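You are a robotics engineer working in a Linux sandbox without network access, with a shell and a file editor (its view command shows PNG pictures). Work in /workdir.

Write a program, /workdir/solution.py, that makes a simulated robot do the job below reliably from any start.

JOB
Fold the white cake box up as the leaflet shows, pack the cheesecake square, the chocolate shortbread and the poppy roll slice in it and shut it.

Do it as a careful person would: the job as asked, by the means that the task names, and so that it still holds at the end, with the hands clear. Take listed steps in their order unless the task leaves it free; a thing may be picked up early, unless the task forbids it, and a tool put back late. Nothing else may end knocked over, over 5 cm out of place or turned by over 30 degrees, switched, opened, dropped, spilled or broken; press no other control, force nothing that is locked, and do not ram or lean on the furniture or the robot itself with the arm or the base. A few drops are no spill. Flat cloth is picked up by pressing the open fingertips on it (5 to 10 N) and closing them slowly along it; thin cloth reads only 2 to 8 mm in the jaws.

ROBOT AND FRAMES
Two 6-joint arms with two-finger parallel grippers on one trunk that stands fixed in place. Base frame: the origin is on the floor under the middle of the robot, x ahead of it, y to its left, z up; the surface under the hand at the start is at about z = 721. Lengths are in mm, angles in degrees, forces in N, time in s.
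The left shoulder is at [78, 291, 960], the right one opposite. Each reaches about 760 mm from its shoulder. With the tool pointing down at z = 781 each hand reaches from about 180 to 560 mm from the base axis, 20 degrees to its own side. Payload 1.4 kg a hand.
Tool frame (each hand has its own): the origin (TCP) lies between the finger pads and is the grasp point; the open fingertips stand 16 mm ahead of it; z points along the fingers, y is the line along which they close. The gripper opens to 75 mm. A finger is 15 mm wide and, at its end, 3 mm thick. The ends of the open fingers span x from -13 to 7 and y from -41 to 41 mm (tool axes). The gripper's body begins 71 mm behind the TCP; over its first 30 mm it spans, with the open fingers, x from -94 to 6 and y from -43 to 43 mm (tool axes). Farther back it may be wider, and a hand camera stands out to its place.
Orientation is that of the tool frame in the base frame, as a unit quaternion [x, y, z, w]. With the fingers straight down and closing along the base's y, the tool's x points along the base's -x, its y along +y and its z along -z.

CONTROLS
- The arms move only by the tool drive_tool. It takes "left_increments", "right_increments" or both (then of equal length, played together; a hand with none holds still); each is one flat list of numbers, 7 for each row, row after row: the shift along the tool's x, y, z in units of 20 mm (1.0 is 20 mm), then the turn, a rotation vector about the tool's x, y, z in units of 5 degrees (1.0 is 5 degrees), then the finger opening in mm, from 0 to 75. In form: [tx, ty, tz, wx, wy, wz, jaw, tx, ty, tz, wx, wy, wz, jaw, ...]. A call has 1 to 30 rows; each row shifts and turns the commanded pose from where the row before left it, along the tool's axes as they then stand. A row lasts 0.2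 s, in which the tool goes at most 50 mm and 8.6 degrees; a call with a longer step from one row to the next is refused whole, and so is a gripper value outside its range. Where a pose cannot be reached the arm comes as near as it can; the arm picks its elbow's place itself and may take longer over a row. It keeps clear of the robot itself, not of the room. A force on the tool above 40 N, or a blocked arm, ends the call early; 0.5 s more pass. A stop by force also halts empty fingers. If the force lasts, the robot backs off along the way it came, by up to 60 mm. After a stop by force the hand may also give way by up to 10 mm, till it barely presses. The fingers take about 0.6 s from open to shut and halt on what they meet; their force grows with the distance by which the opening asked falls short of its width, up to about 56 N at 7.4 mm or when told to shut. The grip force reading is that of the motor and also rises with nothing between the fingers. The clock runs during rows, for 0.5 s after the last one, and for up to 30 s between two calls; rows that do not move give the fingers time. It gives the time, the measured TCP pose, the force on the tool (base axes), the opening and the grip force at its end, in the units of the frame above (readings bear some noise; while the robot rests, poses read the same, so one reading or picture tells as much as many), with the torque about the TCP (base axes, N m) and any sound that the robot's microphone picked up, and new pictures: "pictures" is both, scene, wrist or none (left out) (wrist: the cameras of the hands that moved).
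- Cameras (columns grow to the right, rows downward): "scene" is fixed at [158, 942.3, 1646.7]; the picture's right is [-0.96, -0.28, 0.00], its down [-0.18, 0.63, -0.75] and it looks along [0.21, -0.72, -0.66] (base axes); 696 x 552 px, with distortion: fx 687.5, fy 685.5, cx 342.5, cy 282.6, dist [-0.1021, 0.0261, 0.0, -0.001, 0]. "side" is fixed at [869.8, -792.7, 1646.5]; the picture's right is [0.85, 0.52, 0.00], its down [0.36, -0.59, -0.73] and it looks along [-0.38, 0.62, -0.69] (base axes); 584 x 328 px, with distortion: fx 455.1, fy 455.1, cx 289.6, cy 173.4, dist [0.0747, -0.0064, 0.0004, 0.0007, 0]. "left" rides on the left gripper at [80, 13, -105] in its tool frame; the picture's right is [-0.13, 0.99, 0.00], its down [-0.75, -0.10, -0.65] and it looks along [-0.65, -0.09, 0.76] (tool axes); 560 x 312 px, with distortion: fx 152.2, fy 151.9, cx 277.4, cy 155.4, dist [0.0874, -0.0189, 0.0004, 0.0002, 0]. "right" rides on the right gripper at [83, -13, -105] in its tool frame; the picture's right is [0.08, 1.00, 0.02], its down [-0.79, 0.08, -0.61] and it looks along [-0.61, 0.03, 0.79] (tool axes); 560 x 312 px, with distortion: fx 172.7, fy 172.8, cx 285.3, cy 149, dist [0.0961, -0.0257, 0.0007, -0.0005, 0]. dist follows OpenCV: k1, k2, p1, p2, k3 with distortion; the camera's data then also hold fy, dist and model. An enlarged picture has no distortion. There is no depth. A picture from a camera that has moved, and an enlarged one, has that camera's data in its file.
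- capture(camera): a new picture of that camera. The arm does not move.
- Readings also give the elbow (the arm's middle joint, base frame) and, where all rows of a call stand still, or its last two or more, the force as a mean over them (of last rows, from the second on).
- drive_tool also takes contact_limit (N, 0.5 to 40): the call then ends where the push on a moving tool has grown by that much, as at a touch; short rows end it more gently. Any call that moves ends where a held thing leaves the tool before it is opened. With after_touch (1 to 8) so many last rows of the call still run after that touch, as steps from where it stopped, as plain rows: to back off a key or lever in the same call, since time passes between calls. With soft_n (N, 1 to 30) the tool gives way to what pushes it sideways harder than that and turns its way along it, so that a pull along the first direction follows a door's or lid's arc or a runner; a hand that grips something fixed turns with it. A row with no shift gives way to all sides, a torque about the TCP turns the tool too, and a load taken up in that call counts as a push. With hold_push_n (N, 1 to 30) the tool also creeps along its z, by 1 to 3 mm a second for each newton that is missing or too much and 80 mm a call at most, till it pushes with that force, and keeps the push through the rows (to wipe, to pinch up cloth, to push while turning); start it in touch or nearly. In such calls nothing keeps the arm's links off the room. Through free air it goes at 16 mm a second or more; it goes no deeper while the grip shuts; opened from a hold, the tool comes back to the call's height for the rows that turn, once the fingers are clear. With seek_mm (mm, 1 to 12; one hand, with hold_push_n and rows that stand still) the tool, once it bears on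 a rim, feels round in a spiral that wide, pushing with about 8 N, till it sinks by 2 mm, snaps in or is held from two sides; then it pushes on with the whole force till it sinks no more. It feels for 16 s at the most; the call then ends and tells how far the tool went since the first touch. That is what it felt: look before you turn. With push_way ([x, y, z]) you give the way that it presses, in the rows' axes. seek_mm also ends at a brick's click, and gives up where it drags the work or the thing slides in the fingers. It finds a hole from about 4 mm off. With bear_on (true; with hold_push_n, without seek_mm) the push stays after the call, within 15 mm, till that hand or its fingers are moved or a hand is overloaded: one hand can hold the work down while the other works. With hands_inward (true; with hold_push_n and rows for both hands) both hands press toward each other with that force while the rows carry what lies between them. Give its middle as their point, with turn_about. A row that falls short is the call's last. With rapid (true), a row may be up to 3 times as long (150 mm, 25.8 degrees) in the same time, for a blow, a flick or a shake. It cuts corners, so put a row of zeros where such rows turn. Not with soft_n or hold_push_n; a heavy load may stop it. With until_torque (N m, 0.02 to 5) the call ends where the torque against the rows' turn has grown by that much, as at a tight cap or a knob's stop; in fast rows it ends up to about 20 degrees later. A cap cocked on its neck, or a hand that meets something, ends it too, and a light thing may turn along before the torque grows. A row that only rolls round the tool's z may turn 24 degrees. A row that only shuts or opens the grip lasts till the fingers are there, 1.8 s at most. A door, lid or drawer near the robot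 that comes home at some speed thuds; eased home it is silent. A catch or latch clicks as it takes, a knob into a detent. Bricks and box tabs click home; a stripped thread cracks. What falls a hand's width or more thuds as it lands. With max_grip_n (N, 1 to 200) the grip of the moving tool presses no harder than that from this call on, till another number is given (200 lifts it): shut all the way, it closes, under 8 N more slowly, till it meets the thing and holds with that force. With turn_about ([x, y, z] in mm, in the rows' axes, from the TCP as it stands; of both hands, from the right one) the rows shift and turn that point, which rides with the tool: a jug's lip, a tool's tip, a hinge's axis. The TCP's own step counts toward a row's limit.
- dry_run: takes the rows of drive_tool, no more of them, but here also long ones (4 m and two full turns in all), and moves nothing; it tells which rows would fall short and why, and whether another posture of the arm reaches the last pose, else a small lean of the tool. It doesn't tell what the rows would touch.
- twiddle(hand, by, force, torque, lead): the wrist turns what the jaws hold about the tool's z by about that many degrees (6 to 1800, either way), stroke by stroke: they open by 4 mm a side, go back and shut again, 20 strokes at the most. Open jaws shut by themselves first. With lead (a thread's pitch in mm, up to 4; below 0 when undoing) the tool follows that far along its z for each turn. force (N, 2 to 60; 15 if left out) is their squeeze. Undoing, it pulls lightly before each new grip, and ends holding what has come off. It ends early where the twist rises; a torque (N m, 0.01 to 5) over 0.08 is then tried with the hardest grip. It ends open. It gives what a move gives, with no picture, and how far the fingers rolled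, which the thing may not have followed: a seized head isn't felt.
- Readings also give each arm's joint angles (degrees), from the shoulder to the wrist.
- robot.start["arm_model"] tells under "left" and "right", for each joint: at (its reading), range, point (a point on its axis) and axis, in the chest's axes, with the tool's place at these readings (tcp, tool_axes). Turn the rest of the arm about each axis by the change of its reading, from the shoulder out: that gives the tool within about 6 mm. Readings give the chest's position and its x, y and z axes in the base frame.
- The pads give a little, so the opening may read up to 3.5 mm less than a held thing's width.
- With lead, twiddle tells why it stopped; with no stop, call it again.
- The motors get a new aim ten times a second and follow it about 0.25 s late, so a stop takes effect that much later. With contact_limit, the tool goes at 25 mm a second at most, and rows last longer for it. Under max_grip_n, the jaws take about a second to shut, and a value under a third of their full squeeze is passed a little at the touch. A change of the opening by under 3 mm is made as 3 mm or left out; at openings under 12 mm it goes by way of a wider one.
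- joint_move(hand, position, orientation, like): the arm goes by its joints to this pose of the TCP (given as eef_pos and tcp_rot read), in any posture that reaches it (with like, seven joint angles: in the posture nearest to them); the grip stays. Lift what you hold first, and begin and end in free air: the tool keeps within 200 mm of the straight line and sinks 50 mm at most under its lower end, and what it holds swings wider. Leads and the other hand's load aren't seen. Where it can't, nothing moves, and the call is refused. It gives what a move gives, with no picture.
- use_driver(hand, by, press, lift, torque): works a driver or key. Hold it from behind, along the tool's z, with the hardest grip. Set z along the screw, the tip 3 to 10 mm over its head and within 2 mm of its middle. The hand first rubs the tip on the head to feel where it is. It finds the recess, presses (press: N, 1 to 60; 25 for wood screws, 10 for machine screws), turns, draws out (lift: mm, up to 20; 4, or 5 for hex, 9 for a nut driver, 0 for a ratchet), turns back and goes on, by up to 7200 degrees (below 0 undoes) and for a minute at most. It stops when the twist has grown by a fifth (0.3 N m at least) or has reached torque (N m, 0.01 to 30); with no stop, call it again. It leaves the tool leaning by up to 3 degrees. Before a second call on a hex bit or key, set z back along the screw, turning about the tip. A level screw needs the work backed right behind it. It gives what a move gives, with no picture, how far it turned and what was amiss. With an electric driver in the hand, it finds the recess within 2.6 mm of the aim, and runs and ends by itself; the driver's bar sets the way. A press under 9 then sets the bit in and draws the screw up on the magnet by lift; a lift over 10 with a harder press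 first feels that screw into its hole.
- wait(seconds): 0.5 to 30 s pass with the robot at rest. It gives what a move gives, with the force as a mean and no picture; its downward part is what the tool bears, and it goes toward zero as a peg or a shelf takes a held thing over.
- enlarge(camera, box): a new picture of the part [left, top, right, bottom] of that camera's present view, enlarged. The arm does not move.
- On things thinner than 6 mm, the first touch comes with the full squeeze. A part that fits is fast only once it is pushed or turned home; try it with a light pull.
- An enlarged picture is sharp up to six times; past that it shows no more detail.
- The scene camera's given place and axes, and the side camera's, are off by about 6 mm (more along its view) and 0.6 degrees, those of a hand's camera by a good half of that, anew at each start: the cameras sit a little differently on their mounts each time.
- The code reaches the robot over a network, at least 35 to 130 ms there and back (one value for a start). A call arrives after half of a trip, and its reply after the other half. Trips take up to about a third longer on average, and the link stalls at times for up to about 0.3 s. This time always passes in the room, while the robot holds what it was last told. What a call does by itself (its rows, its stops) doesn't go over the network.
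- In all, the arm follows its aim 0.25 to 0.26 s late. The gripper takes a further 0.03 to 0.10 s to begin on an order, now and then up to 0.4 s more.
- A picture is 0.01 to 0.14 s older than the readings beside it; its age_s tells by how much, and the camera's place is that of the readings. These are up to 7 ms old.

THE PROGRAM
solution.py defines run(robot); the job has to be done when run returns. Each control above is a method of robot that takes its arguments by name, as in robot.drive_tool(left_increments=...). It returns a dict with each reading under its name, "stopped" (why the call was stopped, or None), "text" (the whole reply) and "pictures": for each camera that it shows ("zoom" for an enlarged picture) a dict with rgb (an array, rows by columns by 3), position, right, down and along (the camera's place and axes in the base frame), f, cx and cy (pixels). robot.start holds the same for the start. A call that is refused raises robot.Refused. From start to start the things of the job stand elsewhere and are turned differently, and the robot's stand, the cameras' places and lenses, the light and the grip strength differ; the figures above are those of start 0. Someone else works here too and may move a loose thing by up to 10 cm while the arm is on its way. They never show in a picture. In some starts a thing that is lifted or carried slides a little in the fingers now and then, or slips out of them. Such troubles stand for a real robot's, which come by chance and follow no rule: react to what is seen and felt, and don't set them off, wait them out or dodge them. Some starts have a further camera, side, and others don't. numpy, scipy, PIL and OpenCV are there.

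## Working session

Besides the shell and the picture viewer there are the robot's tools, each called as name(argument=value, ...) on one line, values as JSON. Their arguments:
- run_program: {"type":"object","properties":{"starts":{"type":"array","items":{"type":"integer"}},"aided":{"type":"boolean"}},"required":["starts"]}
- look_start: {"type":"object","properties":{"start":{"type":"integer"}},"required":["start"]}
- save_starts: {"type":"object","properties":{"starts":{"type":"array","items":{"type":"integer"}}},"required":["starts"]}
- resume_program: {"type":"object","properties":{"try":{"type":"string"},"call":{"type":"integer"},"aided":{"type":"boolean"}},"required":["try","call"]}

Start 0 reads:
time: 0.0
left_eef_pos: [299.1, 148.2, 969.7]
left_tcp_rot: [0.0, 1.0, -0.007, 0.001]
left_ft_force: [0.3, 0.0, 0.0]
left_ft_torque: [-0.02, -0.03, -0.02]
left_width: 75.0
left_grasp_force: 0.2
left_joint angles: [27.9, 10.3, 0.0, 95.7, 73.5, 89.3, 27.9]
left_elbow: [119.1, 269.0, 1220.0]
right_eef_pos: [319.9, -92.4, 933.1]
right_tcp_rot: [-0.003, 1.0, 0.008, 0.001]
right_ft_force: [0.9, -1.1, -0.2]
right_ft_torque: [-0.02, -0.03, 0.03]
right_width: 75.0
right_grasp_force: 0.0
right_joint angles: [34.1, 21.3, 0.0, 89.9, 68.3, 89.3, 33.8]
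right_elbow: [156.2, -234.9, 1206.2]
chest position: [0.0, 0.1, 960.1]
chest axes: [[1.0, 0.0, 0.0], [0.0, 1.0, 0.0], [0.0, 0.0, 1.0]]
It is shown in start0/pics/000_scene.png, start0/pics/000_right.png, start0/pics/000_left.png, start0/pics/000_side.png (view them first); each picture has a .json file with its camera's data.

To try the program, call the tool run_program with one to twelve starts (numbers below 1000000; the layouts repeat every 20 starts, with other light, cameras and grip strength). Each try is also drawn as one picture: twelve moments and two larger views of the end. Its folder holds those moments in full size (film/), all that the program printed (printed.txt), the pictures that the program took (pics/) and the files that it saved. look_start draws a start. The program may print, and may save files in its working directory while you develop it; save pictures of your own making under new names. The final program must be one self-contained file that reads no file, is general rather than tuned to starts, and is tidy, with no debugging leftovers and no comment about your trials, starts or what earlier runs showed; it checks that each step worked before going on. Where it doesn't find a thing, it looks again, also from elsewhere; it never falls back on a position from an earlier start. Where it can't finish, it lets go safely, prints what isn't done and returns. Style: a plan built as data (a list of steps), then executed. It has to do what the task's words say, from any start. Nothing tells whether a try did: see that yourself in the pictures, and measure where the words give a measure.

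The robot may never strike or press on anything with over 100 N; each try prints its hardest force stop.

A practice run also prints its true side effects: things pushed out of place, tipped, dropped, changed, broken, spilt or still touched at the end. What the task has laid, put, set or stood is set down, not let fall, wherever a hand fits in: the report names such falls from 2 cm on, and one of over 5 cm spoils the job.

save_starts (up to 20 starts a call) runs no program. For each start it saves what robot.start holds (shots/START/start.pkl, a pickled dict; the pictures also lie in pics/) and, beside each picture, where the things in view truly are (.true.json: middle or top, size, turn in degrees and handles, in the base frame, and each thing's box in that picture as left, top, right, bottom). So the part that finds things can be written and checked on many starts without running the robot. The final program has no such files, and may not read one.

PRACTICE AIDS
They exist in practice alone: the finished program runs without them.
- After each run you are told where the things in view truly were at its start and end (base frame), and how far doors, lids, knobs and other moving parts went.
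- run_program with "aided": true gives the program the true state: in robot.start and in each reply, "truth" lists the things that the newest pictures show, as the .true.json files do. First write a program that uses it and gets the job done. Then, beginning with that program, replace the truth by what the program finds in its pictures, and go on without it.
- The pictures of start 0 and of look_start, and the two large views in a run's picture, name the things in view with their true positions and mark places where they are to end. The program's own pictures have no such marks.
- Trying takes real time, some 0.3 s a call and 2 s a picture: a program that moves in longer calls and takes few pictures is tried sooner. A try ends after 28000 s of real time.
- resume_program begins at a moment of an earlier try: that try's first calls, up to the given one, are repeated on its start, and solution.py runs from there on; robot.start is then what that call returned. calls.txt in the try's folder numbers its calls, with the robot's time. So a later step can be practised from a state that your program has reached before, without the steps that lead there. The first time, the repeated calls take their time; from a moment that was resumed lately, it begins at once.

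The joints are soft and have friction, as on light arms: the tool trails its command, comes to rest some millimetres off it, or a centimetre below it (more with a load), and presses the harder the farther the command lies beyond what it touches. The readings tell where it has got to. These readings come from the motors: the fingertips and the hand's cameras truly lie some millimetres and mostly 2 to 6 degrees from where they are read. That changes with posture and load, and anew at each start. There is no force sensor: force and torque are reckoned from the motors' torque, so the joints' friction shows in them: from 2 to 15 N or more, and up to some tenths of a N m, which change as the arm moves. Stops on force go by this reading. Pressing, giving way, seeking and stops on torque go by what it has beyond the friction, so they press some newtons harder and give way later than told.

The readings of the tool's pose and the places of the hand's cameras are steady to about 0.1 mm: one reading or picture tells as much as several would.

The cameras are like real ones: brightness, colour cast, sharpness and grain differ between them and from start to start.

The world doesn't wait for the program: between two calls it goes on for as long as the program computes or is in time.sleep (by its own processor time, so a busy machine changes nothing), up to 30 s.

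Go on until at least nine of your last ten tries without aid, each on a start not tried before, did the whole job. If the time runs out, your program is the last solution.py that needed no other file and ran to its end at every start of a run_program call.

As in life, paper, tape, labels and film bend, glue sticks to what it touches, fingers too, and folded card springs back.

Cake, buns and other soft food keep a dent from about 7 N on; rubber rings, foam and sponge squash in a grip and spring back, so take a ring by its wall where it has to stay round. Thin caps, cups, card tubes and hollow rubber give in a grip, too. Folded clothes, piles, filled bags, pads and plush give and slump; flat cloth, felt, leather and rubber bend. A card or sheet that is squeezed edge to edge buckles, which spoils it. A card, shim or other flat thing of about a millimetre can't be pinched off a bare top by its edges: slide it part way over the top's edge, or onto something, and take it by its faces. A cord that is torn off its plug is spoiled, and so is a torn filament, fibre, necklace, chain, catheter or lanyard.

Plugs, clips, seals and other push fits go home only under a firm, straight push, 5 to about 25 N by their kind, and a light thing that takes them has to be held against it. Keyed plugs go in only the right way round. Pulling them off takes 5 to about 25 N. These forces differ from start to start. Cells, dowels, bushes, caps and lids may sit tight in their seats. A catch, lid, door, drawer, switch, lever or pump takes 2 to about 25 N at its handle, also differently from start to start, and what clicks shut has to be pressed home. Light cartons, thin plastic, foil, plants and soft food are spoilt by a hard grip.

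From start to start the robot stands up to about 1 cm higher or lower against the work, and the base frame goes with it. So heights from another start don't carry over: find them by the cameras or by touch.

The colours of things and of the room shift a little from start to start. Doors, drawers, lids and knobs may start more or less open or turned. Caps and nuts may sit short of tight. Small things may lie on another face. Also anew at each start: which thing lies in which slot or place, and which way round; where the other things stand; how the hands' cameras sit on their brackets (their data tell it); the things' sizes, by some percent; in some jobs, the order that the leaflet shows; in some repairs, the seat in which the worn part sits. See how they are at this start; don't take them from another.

```bash
cd /workdir; ls -laR . | head -50; cat start0/pics/*.json; nproc; free -g; python3 -c "import cv2, numpy, scipy; print(cv2.__version__, numpy.__version__, scipy.__version__)"; pip list 2>/dev/null
```

```text
.:
total 16
drwxr-xr-x  4 agent agent 4096 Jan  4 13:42 .
drwxr-xr-x 22 root  root  4096 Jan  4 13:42 ..
drwxr-xr-x  2 agent agent 4096 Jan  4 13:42 pics
drwxr-xr-x  3 agent agent 4096 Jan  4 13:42 start0

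./pics:
total 8
drwxr-xr-x 2 agent agent 4096 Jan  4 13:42 .
drwxr-xr-x 4 agent agent 4096 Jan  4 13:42 ..

./start0:
total 12
drwxr-xr-x 3 agent agent 4096 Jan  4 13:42 .
drwxr-xr-x 4 agent agent 4096 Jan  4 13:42 ..
drwxr-xr-x 2 agent agent 4096 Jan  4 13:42 pics

./start0/pics:
total 1448
drwxr-xr-x 2 agent agent   4096 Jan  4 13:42 .
drwxr-xr-x 3 agent agent   4096 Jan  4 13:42 ..
-rw-r--r-- 1 agent agent    274 Jan  1  1970 000_left.json
-rw-r--r-- 1 agent agent 247741 Jan  1  1970 000_left.png
-rw-r--r-- 1 agent agent    276 Jan  1  1970 000_right.json
-rw-r--r-- 1 agent agent 238305 Jan  1  1970 000_right.png
-rw-r--r-- 1 agent agent    271 Jan  1  1970 000_scene.json
-rw-r--r-- 1 agent agent 651829 Jan  1  1970 000_scene.png
-rw-r--r-- 1 agent agent    273 Jan  1  1970 000_side.json
-rw-r--r-- 1 agent agent 308965 Jan  1  1970 000_side.png
{"position": [217.2, 162.5, 1073.4], "right": [0.1307, 0.9912, -0.0183], "down": [0.751, -0.087, 0.6545], "along": [0.6473, -0.0993, -0.7557], "f": 152.2, "cx": 277.4, "cy": 155.4, "fy": 151.9, "dist": [0.0874, -0.0189, 0.0004, 0.0002, 0], "model": "radial", "age_s": 0.045}{"position": [237.2, -106.9, 1038.2], "right": [-0.0866, 0.9962, -0.0078], "down": [0.7846, 0.0729, 0.6158], "along": [0.614, 0.0472, -0.7879], "f": 172.7, "cx": 285.3, "cy": 149.0, "fy": 172.8, "dist": [0.0961, -0.0257, 0.0007, -0.0005, 0], "model": "radial", "age_s": 0.044}{"position": [158.0, 942.3, 1646.7], "right": [-0.9598, -0.2806, 0.0], "down": [-0.1842, 0.6302, -0.7542], "along": [0.2116, -0.724, -0.6566], "f": 687.5, "cx": 342.5, "cy": 282.6, "fy": 685.5, "dist": [-0.1021, 0.0261, 0.0, -0.001, 0], "model": "radial", "age_s": 0.041}{"position": [869.8, -792.7, 1646.5], "right": [0.8529, 0.522, 0.0], "down": [0.3591, -0.5867, -0.7259], "along": [-0.3789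, 0.6191, -0.6879], "f": 455.1, "cx": 289.6, "cy": 173.4, "fy": 455.1, "dist": [0.0747, -0.0064, 0.0004, 0.0007, 0], "model": "radial", "age_s": 0.044}2
               total        used        free      shared  buff/cache   available
Mem:               3           0           3           0           0           3
Swap:              0           0           0
4.12.0 2.3.5 1.16.1
```

View /workdir/start0/pics/000_scene.png

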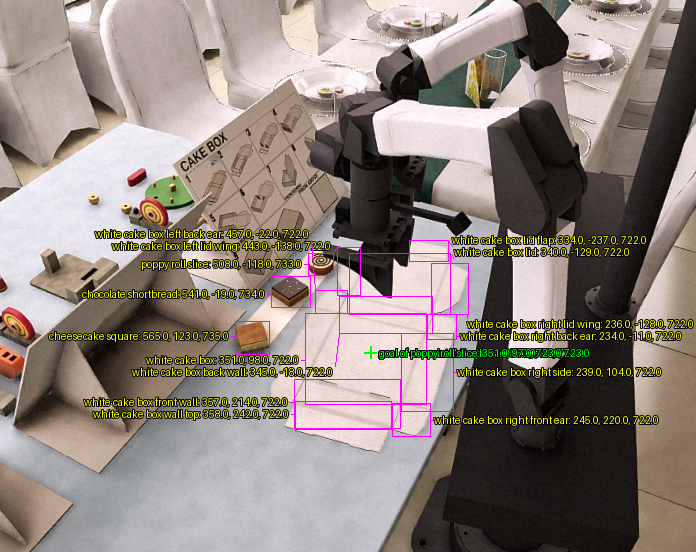

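View /workdir/start0/pics/000_right.png

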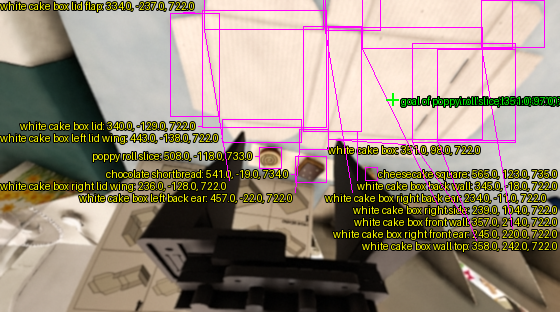

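View /workdir/start0/pics/000_left.png

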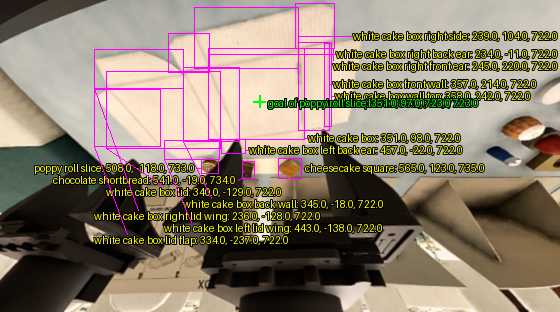

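View /workdir/start0/pics/000_side.png

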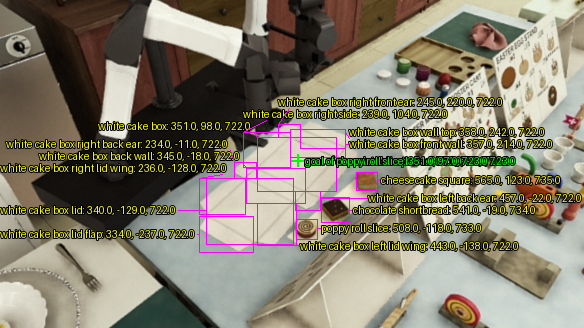

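save_starts(starts=[0,1,2,3,4,5,6,7,8,9,10,11,12,13,14,15,16,17,18,19])

```text
shots/0: start.pkl, pics/000_scene.true.json, pics/000_right.true.json, pics/000_left.true.json, pics/000_side.true.json
shots/1: start.pkl, pics/000_scene.true.json, pics/000_right.true.json, pics/000_left.true.json, pics/000_side.true.json
shots/2: start.pkl, pics/000_scene.true.json, pics/000_right.true.json, pics/000_left.true.json, pics/000_side.true.json
shots/3: start.pkl, pics/000_scene.true.json, pics/000_right.true.json, pics/000_left.true.json, pics/000_side.true.json
shots/4: start.pkl, pics/000_scene.true.json, pics/000_right.true.json, pics/000_left.true.json, pics/000_side.true.json
shots/5: start.pkl, pics/000_scene.true.json, pics/000_right.true.json, pics/000_left.true.json, pics/000_side.true.json
shots/6: start.pkl, pics/000_scene.true.json, pics/000_right.true.json, pics/000_left.true.json, pics/000_side.true.json
shots/7: start.pkl, pics/000_scene.true.json, pics/000_right.true.json, pics/000_left.true.json, pics/000_side.true.json
shots/8: start.pkl, pics/000_scene.true.json, pics/000_right.true.json, pics/000_left.true.json, pics/000_side.true.json
shots/9: start.pkl, pics/000_scene.true.json, pics/000_right.true.json, pics/000_left.true.json, pics/000_side.true.json
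shots/10: start.pkl, pics/000_scene.true.json, pics/000_right.true.json, pics/000_left.true.json, pics/000_side.true.json
shots/11: start.pkl, pics/000_scene.true.json, pics/000_right.true.json, pics/000_left.true.json, pics/000_side.true.json
shots/12: start.pkl, pics/000_scene.true.json, pics/000_right.true.json, pics/000_left.true.json, pics/000_side.true.json
shots/13: start.pkl, pics/000_scene.true.json, pics/000_right.true.json, pics/000_left.true.json, pics/000_side.true.json
shots/14: start.pkl, pics/000_scene.true.json, pics/000_right.true.json, pics/000_left.true.json, pics/000_side.true.json
shots/15: start.pkl, pics/000_scene.true.json, pics/000_right.true.json, pics/000_left.true.json, pics/000_side.true.json
shots/16: start.pkl, pics/000_scene.true.json, pics/000_right.true.json, pics/000_left.true.json, pics/000_side.true.json
shots/17: start.pkl, pics/000_scene.true.json, pics/000_right.true.json, pics/000_left.true.json, pics/000_side.true.json
shots/18: start.pkl, pics/000_scene.true.json, pics/000_right.true.json, pics/000_left.true.json, pics/000_side.true.json
shots/19: start.pkl, pics/000_scene.true.json, pics/000_right.true.json, pics/000_left.true.json, pics/000_side.true.json
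```

```bash
cd /workdir; ls shots shots/0 shots/0/pics; cat shots/0/pics/*scene.true.json; python3 -c "
import pickle
d=pickle.load(open('shots/0/start.pkl','rb'))
for k,v in d.items():
    if k!='pictures': print(k,v)
for k,v in d['pictures'].items(): print(k,{a:b for a,b in v.items() if a!='rgb'})
"
```

```text
shots:
0
1
10
11
12
13
14
15
16
17
18
19
2
3
4
5
6
7
8
9

shots/0:
pics
start.pkl

shots/0/pics:
000_left.json
000_left.png
000_left.true.json
000_right.json
000_right.png
000_right.true.json
000_scene.json
000_scene.png
000_scene.true.json
000_side.json
000_side.png
000_side.true.json
{"time_s": 0.0, "things": [{"name": "white cake box", "centre": [351.0, 98.0, 722.0], "size": [172.0, 179.0, 2.0], "yaw": 177.0, "tilt": 0, "foot_top_z": [721.0, 723.0], "box": [305, 313, 426, 404]}, {"name": "cheesecake square", "centre": [565.0, 123.0, 735.0], "size": [51.0, 51.0, 22.0], "yaw": -146.0, "tilt": 0, "foot_top_z": [723.0, 746.0], "box": [235, 321, 269, 354]}, {"name": "white cake box inside", "top": [351.0, 97.0, 723.0], "size": [146.0, 146.0], "yaw": 177.0}, {"name": "chocolate shortbread", "centre": [541.0, -19.0, 734.0], "size": [54.0, 54.0, 22.0], "yaw": 62.0, "tilt": 0, "foot_top_z": [723.0, 745.0], "box": [271, 276, 310, 307]}, {"name": "poppy roll slice", "centre": [508.0, -118.0, 733.0], "size": [53.0, 53.0, 20.0], "yaw": -67.0, "tilt": 0, "foot_top_z": [723.0, 743.0], "box": [308, 253, 333, 275]}, {"name": "white cake box lid", "centre": [340.0, -129.0, 722.0], "moves": "turns", "axis": [-1.0, 0.05, 0.0], "pivot": [344.0, -43.0, 722.0], "now": 0.0, "shut_open": [90.0, 0.0], "box": [349, 253, 450, 314]}, {"name": "white cake box back wall", "centre": [345.0, -18.0, 722.0], "moves": "turns", "axis": [-1.0, 0.05, 0.0], "pivot": [347.0, 9.0, 722.0], "now": -0.0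, "shut_open": [90.0, 0.0], "box": [339, 296, 432, 333]}, {"name": "white cake box right lid wing", "centre": [236.0, -128.0, 722.0], "handles": [[219.0, -139.0, 722.0]], "moves": "turns", "axis": [0.05, 1.0, 0.0], "pivot": [257.0, -126.0, 722.0], "now": 0.0, "shut_open": [90.0, 0.0], "box": [431, 263, 468, 314]}, {"name": "white cake box right back ear", "centre": [234.0, -11.0, 722.0], "handles": [[237.0, -33.0, 722.0]], "moves": "turns", "axis": [-1.0, 0.05, 0.0], "pivot": [234.0, 17.0, 722.0], "now": 0.0, "shut_open": [90.0, 0.0], "box": [427, 314, 456, 339]}, {"name": "white cake box left lid wing", "centre": [443.0, -138.0, 722.0], "handles": [[458.0, -152.0, 722.0]], "moves": "turns", "axis": [-0.05, -1.0, 0.0], "pivot": [422.0, -134.0, 722.0], "now": 0.0, "shut_open": [90.0, 0.0], "box": [337, 247, 360, 295]}, {"name": "white cake box lid flap", "centre": [334.0, -237.0, 722.0], "handles": [[333.0, -252.0, 722.0]], "moves": "turns", "axis": [-1.0, 0.05, 0.0], "pivot": [335.0, -215.0, 722.0], "now": 0.0, "shut_open": [90.0, 0.0], "box": [409, 240, 448, 261]}, {"name": "white cake box right side", "centre": [239.0, 104.0, 722.0], "moves": "turns", "axis": [0.05, 1.0, 0.0], "pivot": [265.0, 102.0, 722.0], "now": 0.0, "shut_open": [90.0, 0.0], "box": [401, 333, 453, 411]}, {"name": "white cake box left back ear", "centre": [457.0, -22.0, 722.0], "handles": [[445.0, -43.0, 722.0]], "moves": "turns", "axis": [-1.0, 0.05, 0.0], "pivot": [459.0, 5.0, 722.0], "now": 0.0, "shut_open": [90.0, 0.0], "box": [315, 290, 347, 313]}, {"name": "white cake box front wall", "centre": [357.0, 214.0, 722.0], "moves": "turns", "axis": [1.0, -0.05, 0.0], "pivot": [356.0, 187.0, 722.0], "now": -0.0, "shut_open": [90.0, 0.0], "box": [294, 379, 400, 428]}, {"name": "white cake box right front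 ear", "centre": [245.0, 220.0, 722.0], "handles": [[251.0, 242.0, 722.0]], "moves": "turns", "axis": [1.0, -0.05, 0.0], "pivot": [243.0, 191.0, 722.0], "now": -0.0, "shut_open": [90.0, 0.0], "box": [392, 403, 430, 436]}, {"name": "white cake box wall top", "centre": [358.0, 242.0, 722.0], "moves": "turns", "axis": [1.0, -0.05, 0.0], "pivot": [358.0, 239.0, 722.0], "now": -0.0, "shut_open": [90.0, 0.0], "box": [295, 401, 391, 429]}]}stopped None
text time: 0.0
left_eef_pos: [299.1, 148.2, 969.7]
left_tcp_rot: [0.0, 1.0, -0.007, 0.001]
left_ft_force: [0.3, 0.0, 0.0]
left_ft_torque: [-0.02, -0.03, -0.02]
left_width: 75.0
left_grasp_force: 0.2
left_joint angles: [27.9, 10.3, 0.0, 95.7, 73.5, 89.3, 27.9]
left_elbow: [119.1, 269.0, 1220.0]
right_eef_pos: [319.9, -92.4, 933.1]
right_tcp_rot: [-0.003, 1.0, 0.008, 0.001]
right_ft_force: [0.9, -1.1, -0.2]
right_ft_torque: [-0.02, -0.03, 0.03]
right_width: 75.0
right_grasp_force: 0.0
right_joint angles: [34.1, 21.3, 0.0, 89.9, 68.3, 89.3, 33.8]
right_elbow: [156.2, -234.9, 1206.2]
chest position: [0.0, 0.1, 960.1]
chest axes: [[1.0, 0.0, 0.0], [0.0, 1.0, 0.0], [0.0, 0.0, 1.0]]
time 0.0
left_eef_pos [299.1, 148.2, 969.7]
left_tcp_rot [0.0, 1.0, -0.007, 0.001]
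left_ft_force [0.3, 0.0, 0.0]
left_ft_torque [-0.02, -0.03, -0.02]
left_width 75.0
left_grasp_force 0.2
left_joint angles [27.9, 10.3, 0.0, 95.7, 73.5, 89.3, 27.9]
left_elbow [119.1, 269.0, 1220.0]
right_eef_pos [319.9, -92.4, 933.1]
right_tcp_rot [-0.003, 1.0, 0.008, 0.001]
right_ft_force [0.9, -1.1, -0.2]
right_ft_torque [-0.02, -0.03, 0.03]
right_width 75.0
right_grasp_force 0.0
right_joint angles [34.1, 21.3, 0.0, 89.9, 68.3, 89.3, 33.8]
right_elbow [156.2, -234.9, 1206.2]
chest position [0.0, 0.1, 960.1]
chest axes [[1.0, 0.0, 0.0], [0.0, 1.0, 0.0], [0.0, 0.0, 1.0]]
arm_model {'left': {'at': [27.86, 10.31, 0.0, 95.66, 73.52, 89.34, 27.9], 'range': [[-148.0, 173.0], [-88.0, 118.0], [0.0, 0.0], [2.0, 175.0], [-88.0, 88.0], [2.0, 178.0], [-118.0, 118.0]], 'point': [[60.0, 300.0, -40.9], [77.7, 290.6, 0.0], [77.7, 290.6, 0.0], [119.5, 268.5, 259.7], [342.3, 150.7, 250.0], [377.8, 132.0, 176.3], [343.0, 150.0, 140.7]], 'axis': [[0.0, 0.0, -1.0], [0.4674, 0.8841, 0.0], [0.0, 0.0, 0.0], [0.4674, 0.8841, 0.0], [0.4674, 0.8841, 0.0], [0.884, -0.4673, 0.0088], [-0.0024, 0.0143, 0.9999]], 'slides': [False, False, False, False, False, False, False], 'tcp': [299.3, 148.1, 9.6], 'tool_axes': [[-1.0, -0.0007, -0.0024], [-0.0007, 0.9999, -0.0143], [0.0024, -0.0143, -0.9999]]}, 'right': {'at': [34.05, 21.29, 0.0, 89.88, 68.3, 89.29, 33.78], 'range': [[-148.0, 173.0], [-88.0, 118.0], [0.0, 0.0], [2.0, 175.0], [-88.0, 88.0], [2.0, 178.0], [-118.0, 118.0]], 'point': [[60.0, -300.0, -40.9], [76.6, -288.8, 0.0], [76.6, -288.8, 0.0], [156.0, -235.1, 246.0], [363.2, -95.0, 213.5], [396.5, -72.6, 139.8], [363.8, -94.1, 104.2]], 'axis': [[0.0, 0.0, 1.0], [-0.56, 0.8285, 0.0], [0.0, 0.0, 0.0], [-0.56, 0.8285, 0.0], [-0.56, 0.8285, 0.0], [-0.8285, -0.56, -0.0093], [0.0008, 0.0154, -0.9999]], 'slides':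 [False, False, False, False, False, False, False], 'tcp': [319.9, -92.3, -26.9], 'tool_axes': [[-1.0, -0.0048, -0.0009], [-0.0048, 0.9999, 0.0154], [0.0008, 0.0154, -0.9999]]}}
scene {'position': array([ 158. ,  942.3, 1646.7]), 'right': array([-0.9598, -0.2806,  0.    ]), 'down': array([-0.1842,  0.6302, -0.7542]), 'along': array([ 0.2116, -0.724 , -0.6566]), 'f': 687.5, 'cx': 342.5, 'cy': 282.6, 'fy': 685.5, 'dist': array([-0.1021,  0.0261,  0.    , -0.001 ,  0.    ]), 'model': 'radial', 'age_s': 0.041}
right {'position': array([ 237.2, -106.9, 1038.2]), 'right': array([-0.0866,  0.9962, -0.0078]), 'down': array([0.7846, 0.0729, 0.6158]), 'along': array([ 0.614 ,  0.0472, -0.7879]), 'f': 172.7, 'cx': 285.3, 'cy': 149.0, 'fy': 172.8, 'dist': array([ 0.0961, -0.0257,  0.0007, -0.0005,  0.    ]), 'model': 'radial', 'age_s': 0.044}
left {'position': array([ 217.2,  162.5, 1073.4]), 'right': array([ 0.1307,  0.9912, -0.0183]), 'down': array([ 0.751 , -0.087 ,  0.6545]), 'along': array([ 0.6473, -0.0993, -0.7557]), 'f': 152.2, 'cx': 277.4, 'cy': 155.4, 'fy': 151.9, 'dist': array([ 0.0874, -0.0189,  0.0004,  0.0002,  0.    ]), 'model': 'radial', 'age_s': 0.045}
side {'position': array([ 869.8, -792.7, 1646.5]), 'right': array([0.8529, 0.522 , 0.    ]), 'down': array([ 0.3591, -0.5867, -0.7259]), 'along': array([-0.3789,  0.6191, -0.6879]), 'f': 455.1, 'cx': 289.6, 'cy': 173.4, 'fy': 455.1, 'dist': array([ 0.0747, -0.0064,  0.0004,  0.0007,  0.    ]), 'model': 'radial', 'age_s': 0.044}
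```

```bash
cd /workdir; cat > summ.py <<'E'
import json,glob,pickle
for s in range(20):
    T={}
    for f in glob.glob(f'shots/{s}/pics/*.true.json'):
        for t in json.load(open(f))['things']: T[t['name']]=t
    d=pickle.load(open(f'shots/{s}/start.pkl','rb'))
    b=T['white cake box']
    print(s,b['centre'],b['size'],b['yaw'],[ (n[:5],t['centre'],t['size'],t['yaw']) for n,t in T.items() if 'white' not in n])
    print('    ',{k:(v['position'].tolist(),v['rgb'].shape[:2],v['f']) for k,v in d['pictures'].items()})
    if s==0:
        for n,t in T.items(): print(t)
E
python3 summ.py
python3 -c "
from PIL import Image
W=Image.new('RGB',(696*3,552*2))
for i in range(6): W.paste(Image.open(f'shots/{i}/pics/000_scene.png'),(696*(i%3),552*(i//3)))
W.save('pics/m.png')
"
cat > solution.py <<'E'
def run(robot):
    robot.enlarge(camera='scene', box=[165,70,345,260])
    robot.enlarge(camera='scene', box=[270,290,480,470])
    robot.enlarge(camera='scene', box=[220,220,480,400])
    robot.enlarge(camera='side', box=[190,110,390,260])
    r=robot.enlarge(camera='left', box=[180,0,380,150])
    print(r['text']); print({k:v for k,v in r['pictures']['zoom'].items() if k!='rgb'}, r['pictures']['zoom']['rgb'].shape)
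    robot.enlarge(camera='right', box=[150,0,380,150])
E
```

```text
0 [351.0, 98.0, 722.0] [172.0, 179.0, 2.0] 177.0 [('chees', [565.0, 123.0, 735.0], [51.0, 51.0, 22.0], -146.0), ('choco', [541.0, -19.0, 734.0], [54.0, 54.0, 22.0], 62.0), ('poppy', [508.0, -118.0, 733.0], [53.0, 53.0, 20.0], -67.0)]
     {'scene': ([158.0, 942.3, 1646.7], (552, 696), 687.5), 'right': ([237.2, -106.9, 1038.2], (312, 560), 172.7), 'left': ([217.2, 162.5, 1073.4], (312, 560), 152.2), 'side': ([869.8, -792.7, 1646.5], (328, 584), 455.1)}
{'name': 'white cake box', 'centre': [351.0, 98.0, 722.0], 'size': [172.0, 179.0, 2.0], 'yaw': 177.0, 'tilt': 0, 'foot_top_z': [721.0, 723.0], 'box': [208, 48, 304, 139]}
{'name': 'cheesecake square', 'centre': [565.0, 123.0, 735.0], 'size': [51.0, 51.0, 22.0], 'yaw': -146.0, 'tilt': 0, 'foot_top_z': [723.0, 746.0], 'box': [278, 158, 301, 178]}
{'name': 'white cake box inside', 'top': [351.0, 97.0, 723.0], 'size': [146.0, 146.0], 'yaw': 177.0}
{'name': 'chocolate shortbread', 'centre': [541.0, -19.0, 734.0], 'size': [54.0, 54.0, 22.0], 'yaw': 62.0, 'tilt': 0, 'foot_top_z': [723.0, 745.0], 'box': [242, 161, 254, 178]}
{'name': 'poppy roll slice', 'centre': [508.0, -118.0, 733.0], 'size': [53.0, 53.0, 20.0], 'yaw': -67.0, 'tilt': 0, 'foot_top_z': [723.0, 743.0], 'box': [201, 159, 218, 173]}
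{'name': 'white cake box lid', 'centre': [340.0, -129.0, 722.0], 'moves': 'turns', 'axis': [-1.0, 0.05, 0.0], 'pivot': [344.0, -43.0, 722.0], 'now': 0.0, 'shut_open': [90.0, 0.0], 'box': [106, 71, 220, 148]}
{'name': 'white cake box back wall', 'centre': [345.0, -18.0, 722.0], 'moves': 'turns', 'axis': [-1.0, 0.05, 0.0], 'pivot': [347.0, 9.0, 722.0], 'now': -0.0, 'shut_open': [90.0, 0.0], 'box': [183, 67, 239, 141]}
{'name': 'white cake box right lid wing', 'centre': [236.0, -128.0, 722.0], 'handles': [[219.0, -139.0, 722.0]], 'moves': 'turns', 'axis': [0.05, 1.0, 0.0], 'pivot': [257.0, -126.0, 722.0], 'now': 0.0, 'shut_open': [90.0, 0.0], 'box': [94, 49, 183, 88]}
{'name': 'white cake box right back ear', 'centre': [234.0, -11.0, 722.0], 'handles': [[237.0, -33.0, 722.0]], 'moves': 'turns', 'axis': [-1.0, 0.05, 0.0], 'pivot': [234.0, 17.0, 722.0], 'now': 0.0, 'shut_open': [90.0, 0.0], 'box': [168, 33, 209, 72]}
{'name': 'white cake box left lid wing', 'centre': [443.0, -138.0, 722.0], 'handles': [[458.0, -152.0, 722.0]], 'moves': 'turns', 'axis': [-0.05, -1.0, 0.0], 'pivot': [422.0, -134.0, 722.0], 'now': 0.0, 'shut_open': [90.0, 0.0], 'box': [164, 140, 219, 159]}
{'name': 'white cake box lid flap', 'centre': [334.0, -237.0, 722.0], 'handles': [[333.0, -252.0, 722.0]], 'moves': 'turns', 'axis': [-1.0, 0.05, 0.0], 'pivot': [335.0, -215.0, 722.0], 'now': 0.0, 'shut_open': [90.0, 0.0], 'box': [94, 89, 160, 146]}
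{'name': 'white cake box right side', 'centre': [239.0, 104.0, 722.0], 'moves': 'turns', 'axis': [0.05, 1.0, 0.0], 'pivot': [265.0, 102.0, 722.0], 'now': 0.0, 'shut_open': [90.0, 0.0], 'box': [194, 7, 298, 68]}
{'name': 'white cake box left back ear', 'centre': [457.0, -22.0, 722.0], 'handles': [[445.0, -43.0, 722.0]], 'moves': 'turns', 'axis': [-1.0, 0.05, 0.0], 'pivot': [459.0, 5.0, 722.0], 'now': 0.0, 'shut_open': [90.0, 0.0], 'box': [221, 139, 245, 153]}
{'name': 'white cake box front wall', 'centre': [357.0, 214.0, 722.0], 'moves': 'turns', 'axis': [1.0, -0.05, 0.0], 'pivot': [356.0, 187.0, 722.0], 'now': -0.0, 'shut_open': [90.0, 0.0], 'box': [298, 42, 329, 130]}
{'name': 'white cake box right front ear', 'centre': [245.0, 220.0, 722.0], 'handles': [[251.0, 242.0, 722.0]], 'moves': 'turns', 'axis': [1.0, -0.05, 0.0], 'pivot': [243.0, 191.0, 722.0], 'now': -0.0, 'shut_open': [90.0, 0.0], 'box': [295, 3, 334, 48]}
{'name': 'white cake box wall top', 'centre': [358.0, 242.0, 722.0], 'moves': 'turns', 'axis': [1.0, -0.05, 0.0], 'pivot': [358.0, 239.0, 722.0], 'now': -0.0, 'shut_open': [90.0, 0.0], 'box': [324, 43, 331, 126]}
1 [369.0, -15.0, 712.0] [172.0, 179.0, 2.0] -176.0 [('chees', [559.0, 89.0, 725.0], [55.0, 55.0, 24.0], -57.0), ('choco', [583.0, -20.0, 723.0], [56.0, 56.0, 20.0], -81.0), ('poppy', [581.0, -111.0, 723.0], [57.0, 57.0, 21.0], -71.0)]
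     {'scene': ([867.2, -182.3, 1543.7], (552, 696), 540.5), 'right': ([289.8, -157.0, 1028.2], (312, 560), 182.6), 'left': ([268.6, 188.2, 1066.8], (312, 560), 168.5), 'side': ([297.1, -574.5, 1543.6], (328, 584), 338.1)}
2 [308.0, 171.0, 714.0] [172.0, 179.0, 2.0] -174.0 [('chees', [480.0, 250.0, 727.0], [55.0, 55.0, 25.0], 11.0), ('choco', [465.0, 411.0, 722.0], [56.0, 56.0, 19.0], 90.0), ('poppy', [507.0, 70.0, 725.0], [52.0, 52.0, 20.0], -1.0)]
     {'scene': ([649.2, -391.5, 1505.6], (552, 696), 567.0), 'right': ([188.3, -19.3, 1076.8], (312, 560), 138.1), 'left': ([268.1, 371.0, 1031.4], (312, 560), 152.5), 'side': ([96.2, 100.2, 1709.1], (328, 584), 392.7)}
3 [406.0, 162.0, 727.0] [172.0, 179.0, 2.0] 155.0 [('chees', [568.0, 65.0, 739.0], [52.0, 52.0, 22.0], -177.0), ('choco', [495.0, -126.0, 739.0], [55.0, 55.0, 21.0], -112.0), ('poppy', [546.0, -44.0, 739.0], [58.0, 58.0, 21.0], 101.0), ('folde', [494.0, -584.0, 838.0], [190.0, 73.0, 144.0], 118.0), ('fork', [109.0, -486.0, 773.0], [198.0, 25.0, 13.0], -15.0), ('tall ', [583.0, -618.0, 834.0], [61.0, 61.0, 135.0], -173.0)]
     {'scene': ([834.3, -411.2, 1605.2], (552, 696), 529.0), 'right': ([264.5, -507.5, 1044.2], (312, 560), 177.3), 'left': ([247.2, 219.8, 1046.3], (312, 560), 137.5), 'side': ([230.8, 719.6, 1910.5], (328, 584), 433.0)}
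4 [399.0, -67.0, 725.0] [172.0, 179.0, 2.0] -179.0 [('chees', [650.0, 23.0, 735.0], [53.0, 53.0, 22.0], 171.0), ('choco', [607.0, -240.0, 736.0], [50.0, 50.0, 19.0], 90.0), ('poppy', [529.0, -297.0, 737.0], [56.0, 56.0, 22.0], 88.0)]
     {'scene': ([51.7, 780.0, 2168.3], (552, 696), 701.3), 'right': ([239.3, -239.7, 1117.7], (312, 560), 129.4), 'left': ([181.2, 60.5, 1085.1], (312, 560), 162.7), 'side': ([777.2, -536.0, 1578.1], (328, 584), 338.9)}
5 [418.0, -66.0, 721.0] [172.0, 179.0, 2.0] 171.0 [('chees', [598.0, 92.0, 734.0], [56.0, 56.0, 24.0], -85.0), ('choco', [497.0, 199.0, 730.0], [50.0, 50.0, 21.0], 73.0), ('poppy', [683.0, -8.0, 733.0], [59.0, 59.0, 22.0], -28.0), ('leafl', [559.0, 371.0, 853.0], [420.0, 193.0, 265.0], 130.0)]
     {'scene': ([754.2, -787.4, 1401.0], (552, 696), 599.9), 'right': ([228.2, -120.4, 1092.0], (312, 560), 142.7), 'left': ([272.5, 189.9, 1059.5], (312, 560), 180.2), 'side': ([494.2, -1387.4, 1936.9], (328, 584), 446.1)}
6 [329.0, -12.0, 727.0] [172.0, 179.0, 2.0] -179.0 [('chees', [522.0, -16.0, 739.0], [48.0, 48.0, 22.0], 129.0), ('choco', [519.0, 185.0, 737.0], [52.0, 52.0, 21.0], -122.0), ('poppy', [567.0, -105.0, 739.0], [51.0, 51.0, 21.0], -83.0)]
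     {'scene': ([213.5, -783.9, 1352.9], (552, 696), 580.9), 'right': ([217.6, -138.0, 1105.5], (312, 560), 217.2), 'left': ([236.5, 108.9, 1064.2], (312, 560), 138.0), 'side': ([85.1, -1404.4, 1754.0], (328, 584), 441.7)}
7 [356.0, 236.0, 721.0] [172.0, 179.0, 2.0] -178.0 [('chees', [510.0, -99.0, 732.0], [53.0, 53.0, 24.0], 75.0), ('choco', [543.0, 101.0, 733.0], [51.0, 51.0, 21.0], -89.0), ('poppy', [534.0, 275.0, 733.0], [54.0, 54.0, 23.0], 113.0)]
     {'scene': ([684.2, -495.0, 1434.4], (552, 696), 545.0), 'right': ([187.4, -39.4, 1061.6], (312, 560), 170.8), 'left': ([300.0, 323.0, 1033.2], (312, 560), 155.7), 'side': ([-692.8, -1190.4, 2207.1], (328, 584), 441.7)}
8 [427.0, 169.0, 712.0] [172.0, 179.0, 2.0] 149.0 [('chees', [642.0, 137.0, 725.0], [49.0, 49.0, 23.0], -83.0), ('choco', [577.0, -158.0, 722.0], [52.0, 52.0, 21.0], 84.0), ('poppy', [635.0, -17.0, 723.0], [55.0, 55.0, 20.0], -151.0)]
     {'scene': ([186.6, -489.3, 1539.2], (552, 696), 599.1), 'right': ([178.6, -92.9, 1114.3], (312, 560), 152.7), 'left': ([263.9, 208.4, 1054.8], (312, 560), 173.1), 'side': ([865.7, 470.8, 1539.1], (328, 584), 361.7)}
9 [313.0, 30.0, 724.0] [172.0, 179.0, 2.0] -163.0 [('chees', [511.0, -46.0, 736.0], [50.0, 50.0, 22.0], -121.0), ('choco', [483.0, 66.0, 736.0], [54.0, 54.0, 21.0], -83.0), ('poppy', [454.0, 216.0, 736.0], [55.0, 55.0, 22.0], -22.0)]
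     {'scene': ([-247.4, 318.5, 1377.9], (552, 696), 673.9), 'right': ([233.3, -115.9, 1044.3], (312, 560), 165.3), 'left': ([199.1, 195.4, 1111.7], (312, 560), 135.0), 'side': ([143.8, -996.2, 1580.0], (328, 584), 437.3)}
10 [365.0, 168.0, 718.0] [172.0, 179.0, 2.0] 164.0 [('chees', [557.0, 148.0, 729.0], [53.0, 53.0, 22.0], -171.0), ('choco', [514.0, -57.0, 730.0], [50.0, 50.0, 21.0], -109.0), ('poppy', [434.0, -184.0, 729.0], [52.0, 52.0, 21.0], -1.0), ('folde', [464.0, -571.0, 832.0], [185.0, 71.0, 150.0], 45.0), ('tall ', [528.0, -611.0, 825.0], [61.0, 61.0, 135.0], 165.0)]
     {'scene': ([663.7, -771.1, 1864.7], (552, 696), 680.7), 'right': ([267.4, -497.7, 1036.3], (312, 560), 177.3), 'left': ([261.3, 191.0, 1036.5], (312, 560), 154.6), 'side': ([-169.1, 904.1, 2172.4], (328, 584), 441.7)}
11 [291.0, 139.0, 721.0] [172.0, 179.0, 2.0] -172.0 [('chees', [519.0, 40.0, 734.0], [56.0, 56.0, 24.0], -83.0), ('choco', [495.0, 227.0, 733.0], [49.0, 49.0, 21.0], 104.0), ('poppy', [523.0, -107.0, 731.0], [51.0, 51.0, 22.0], -107.0)]
     {'scene': ([125.9, -611.6, 1405.7], (552, 696), 599.0), 'right': ([246.9, -63.6, 1038.2], (312, 560), 158.4), 'left': ([226.6, 242.3, 1043.3], (312, 560), 159.3), 'side': ([966.0, -133.7, 1405.7], (328, 584), 347.9)}
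12 [369.0, 17.0, 722.0] [172.0, 179.0, 2.0] 175.0 [('chees', [599.0, 23.0, 734.0], [51.0, 51.0, 23.0], -178.0), ('choco', [590.0, 114.0, 732.0], [56.0, 56.0, 19.0], -84.0), ('poppy', [575.0, -102.0, 732.0], [52.0, 52.0, 19.0], -52.0)]
     {'scene': ([989.6, 113.3, 1483.9], (552, 696), 631.3), 'right': ([268.8, -185.4, 1043.1], (312, 560), 154.9), 'left': ([283.2, 137.7, 1040.3], (312, 560), 175.3), 'side': ([100.6, -604.8, 1469.6], (328, 584), 381.0)}
13 [345.0, 120.0, 721.0] [172.0, 179.0, 2.0] 155.0 [('chees', [375.0, -227.0, 733.0], [49.0, 49.0, 25.0], -51.0), ('choco', [541.0, -11.0, 733.0], [49.0, 49.0, 21.0], -112.0), ('poppy', [590.0, 154.0, 731.0], [56.0, 56.0, 22.0], -14.0)]
     {'scene': ([910.1, 396.4, 1429.9], (552, 696), 598.6), 'right': ([221.6, -153.6, 1088.9], (312, 560), 180.7), 'left': ([246.3, 219.7, 1072.5], (312, 560), 169.4), 'side': ([-395.1, -1058.8, 1886.4], (328, 584), 441.7)}
14 [285.0, 33.0, 718.0] [172.0, 179.0, 2.0] 175.0 [('chees', [354.0, -326.0, 729.0], [51.0, 51.0, 22.0], 157.0), ('choco', [449.0, -127.0, 729.0], [54.0, 54.0, 20.0], 170.0), ('poppy', [483.0, 89.0, 727.0], [57.0, 57.0, 20.0], -56.0)]
     {'scene': ([102.8, -800.4, 1387.0], (552, 696), 663.4), 'right': ([241.6, -241.8, 1095.0], (312, 560), 156.9), 'left': ([186.0, 61.8, 1094.9], (312, 560), 213.1), 'side': ([195.6, 560.1, 1467.1], (328, 584), 437.3)}
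15 [363.0, 201.0, 714.0] [172.0, 179.0, 2.0] -180.0 [('chees', [538.0, -24.0, 725.0], [52.0, 52.0, 23.0], 103.0), ('choco', [562.0, 144.0, 725.0], [49.0, 49.0, 19.0], 160.0), ('poppy', [539.0, 266.0, 725.0], [53.0, 53.0, 20.0], 116.0)]
     {'scene': ([1102.1, -71.8, 1864.1], (552, 696), 673.9), 'right': ([190.2, -60.2, 1085.4], (312, 560), 165.3), 'left': ([204.2, 276.5, 1091.2], (312, 560), 164.4), 'side': ([127.8, -1035.6, 2015.0], (328, 584), 441.7)}
16 [301.0, -9.0, 721.0] [172.0, 179.0, 2.0] 166.0 [('chees', [494.0, 203.0, 732.0], [52.0, 52.0, 22.0], -166.0), ('choco', [518.0, 101.0, 731.0], [55.0, 55.0, 19.0], -164.0), ('poppy', [534.0, -28.0, 732.0], [56.0, 56.0, 20.0], -141.0)]
     {'scene': ([60.8, -734.5, 1355.4], (552, 696), 632.0), 'right': ([237.3, -112.8, 1037.5], (312, 560), 174.4), 'left': ([236.6, 233.2, 1073.1], (312, 560), 180.3), 'side': ([985.2, -333.3, 1355.3], (328, 584), 386.7)}
17 [394.0, 118.0, 723.0] [172.0, 179.0, 2.0] -176.0 [('chees', [617.0, 191.0, 736.0], [50.0, 50.0, 23.0], 112.0), ('choco', [591.0, 285.0, 733.0], [54.0, 54.0, 20.0], 96.0), ('poppy', [621.0, -96.0, 733.0], [54.0, 54.0, 22.0], 0.0)]
     {'scene': ([66.2, -912.9, 1544.8], (552, 696), 687.5), 'right': ([192.8, -37.9, 1078.6], (312, 560), 168.2), 'left': ([271.2, 308.7, 1038.8], (312, 560), 176.4), 'side': ([-193.7, -1625.4, 2029.2], (328, 584), 446.1)}
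18 [264.0, 30.0, 728.0] [172.0, 179.0, 2.0] -174.0 [('chees', [507.0, 130.0, 741.0], [53.0, 53.0, 24.0], -83.0), ('choco', [518.0, 38.0, 738.0], [50.0, 50.0, 19.0], -92.0), ('poppy', [504.0, -137.0, 738.0], [58.0, 58.0, 22.0], -94.0)]
     {'scene': ([221.2, -738.9, 1388.3], (552, 696), 569.3), 'right': ([236.1, -103.2, 1072.1], (312, 560), 177.2), 'left': ([229.3, 138.6, 1099.4], (312, 560), 172.4), 'side': ([1184.0, -541.9, 1555.6], (328, 584), 437.3)}
19 [411.0, 53.0, 728.0] [172.0, 179.0, 2.0] -178.0 [('chees', [595.0, 160.0, 739.0], [56.0, 56.0, 22.0], -83.0), ('choco', [609.0, -47.0, 739.0], [49.0, 49.0, 20.0], -102.0), ('poppy', [599.0, -126.0, 740.0], [56.0, 56.0, 21.0], -172.0)]
     {'scene': ([181.4, 660.9, 1336.0], (552, 696), 635.8), 'right': ([278.1, -174.1, 1044.7], (312, 560), 196.3), 'left': ([219.9, 135.6, 1075.4], (312, 560), 175.5), 'side': ([-54.4, -975.3, 1512.8], (328, 584), 433.0)}
```

run_program(starts=[0])

```text
start 0: the program ran to its end; ended at 0 s after 6 calls; force stops 0; side effects: none; picture: runs/002_start0/film.png
truly, at the start (base frame, mm): white cake box middle [351.0, 98.0, 722.0], turned 177.0 degrees; cheesecake square middle [565.0, 123.0, 735.0], turned -146.0 degrees; white cake box inside top [351.0, 97.0, 723.0], turned 177.0 degrees; chocolate shortbread middle [541.0, -19.0, 734.0], turned 62.0 degrees; poppy roll slice middle [508.0, -118.0, 733.0], turned -67.0 degrees; white cake box lid middle [340.0, -129.0, 722.0], turned to 0.0 degrees (shut 90.0, open 0.0); white cake box back wall middle [345.0, -18.0, 722.0], turned to -0.0 degrees (shut 90.0, open 0.0); white cake box right lid wing middle [236.0, -128.0, 722.0], turned to 0.0 degrees (shut 90.0, open 0.0); white cake box right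 back ear middle [234.0, -11.0, 722.0], turned to 0.0 degrees (shut 90.0, open 0.0); white cake box left lid wing middle [443.0, -138.0, 722.0], turned to 0.0 degrees (shut 90.0, open 0.0); white cake box lid flap middle [334.0, -237.0, 722.0], turned to 0.0 degrees (shut 90.0, open 0.0); white cake box right side middle [239.0, 104.0, 722.0], turned to 0.0 degrees (shut 90.0, open 0.0); white cake box left back ear middle [457.0, -22.0, 722.0], turned to 0.0 degrees (shut 90.0, open 0.0); white cake box front wall middle [357.0, 214.0, 722.0], turned to -0.0 degrees (shut 90.0, open 0.0); white cake box right front ear middle [245.0, 220.0, 722.0], turned to -0.0 degrees (shut 90.0, open 0.0); white cake box wall top middle [358.0, 242.0, 722.0], turned to -0.0 degrees (shut 90.0, open 0.0)
truly, at the end (base frame, mm): white cake box middle [351.0, 98.0, 722.0], turned 177.0 degrees; cheesecake square middle [565.0, 123.0, 735.0], turned -146.0 degrees; white cake box inside top [351.0, 97.0, 723.0], turned 177.0 degrees; chocolate shortbread middle [541.0, -19.0, 734.0], turned 62.0 degrees; poppy roll slice middle [508.0, -118.0, 733.0], turned -67.0 degrees; white cake box lid middle [340.0, -129.0, 722.0], turned to 0.0 degrees (shut 90.0, open 0.0); white cake box back wall middle [345.0, -18.0, 722.0], turned to -0.0 degrees (shut 90.0, open 0.0); white cake box right lid wing middle [236.0, -128.0, 722.0], turned to 0.0 degrees (shut 90.0, open 0.0); white cake box right back ear middle [234.0, -11.0, 722.0], turned to 0.0 degrees (shut 90.0, open 0.0); white cake box left lid wing middle [443.0, -138.0, 722.0], turned to 0.0 degrees (shut 90.0, open 0.0); white cake box lid flap middle [334.0, -237.0, 722.0], turned to 0.0 degrees (shut 90.0, open 0.0); white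 cake box right side middle [239.0, 104.0, 722.0], turned to 0.0 degrees (shut 90.0, open 0.0); white cake box left back ear middle [457.0, -22.0, 722.0], turned to 0.0 degrees (shut 90.0, open 0.0); white cake box front wall middle [357.0, 214.0, 722.0], turned to -0.0 degrees (shut 90.0, open 0.0); white cake box right front ear middle [245.0, 220.0, 722.0], turned to -0.0 degrees (shut 90.0, open 0.0); white cake box wall top middle [358.0, 242.0, 722.0], turned to -0.0 degrees (shut 90.0, open 0.0)
truly, parts that move: white cake box lid turns from 90 (shut) to 0 (open) degrees: 0 at the start, 0 to 0 on the way, 0 at the end; white cake box back wall turns from 90 (shut) to 0 (open) degrees: -0 at the start, -0 to -0 on the way, -0 at the end; white cake box right lid wing turns from 90 (shut) to 0 (open) degrees: 0 at the start, 0 to 0 on the way, 0 at the end; white cake box right back ear turns from 90 (shut) to 0 (open) degrees: 0 at the start, 0 to 0 on the way, 0 at the end; white cake box left lid wing turns from 90 (shut) to 0 (open) degrees: 0 at the start, 0 to 0 on the way, 0 at the end; white cake box lid flap turns from 90 (shut) to 0 (open) degrees: 0 at the start, 0 to 0 on the way, 0 at the end; white cake box right side turns from 90 (shut) to 0 (open) degrees: 0 at the start, 0 to 0 on the way, 0 at the end; white cake box left back ear turns from 90 (shut) to 0 (open) degrees: 0 at the start, 0 to 0 on the way, 0 at the end
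2.21 times; it has an f, cx and cy of its own
{'position': array([ 217.3,  162.6, 1073.4]), 'right': array([ 0.13  ,  0.9913, -0.0186]), 'down': array([ 0.751 , -0.0862,  0.6546]), 'along': array([ 0.6474, -0.099 , -0.7557]), 'f': 336.2, 'cx': 274.7, 'cy': 323.4, 'age_s': 0.045} (312, 560, 3)
```

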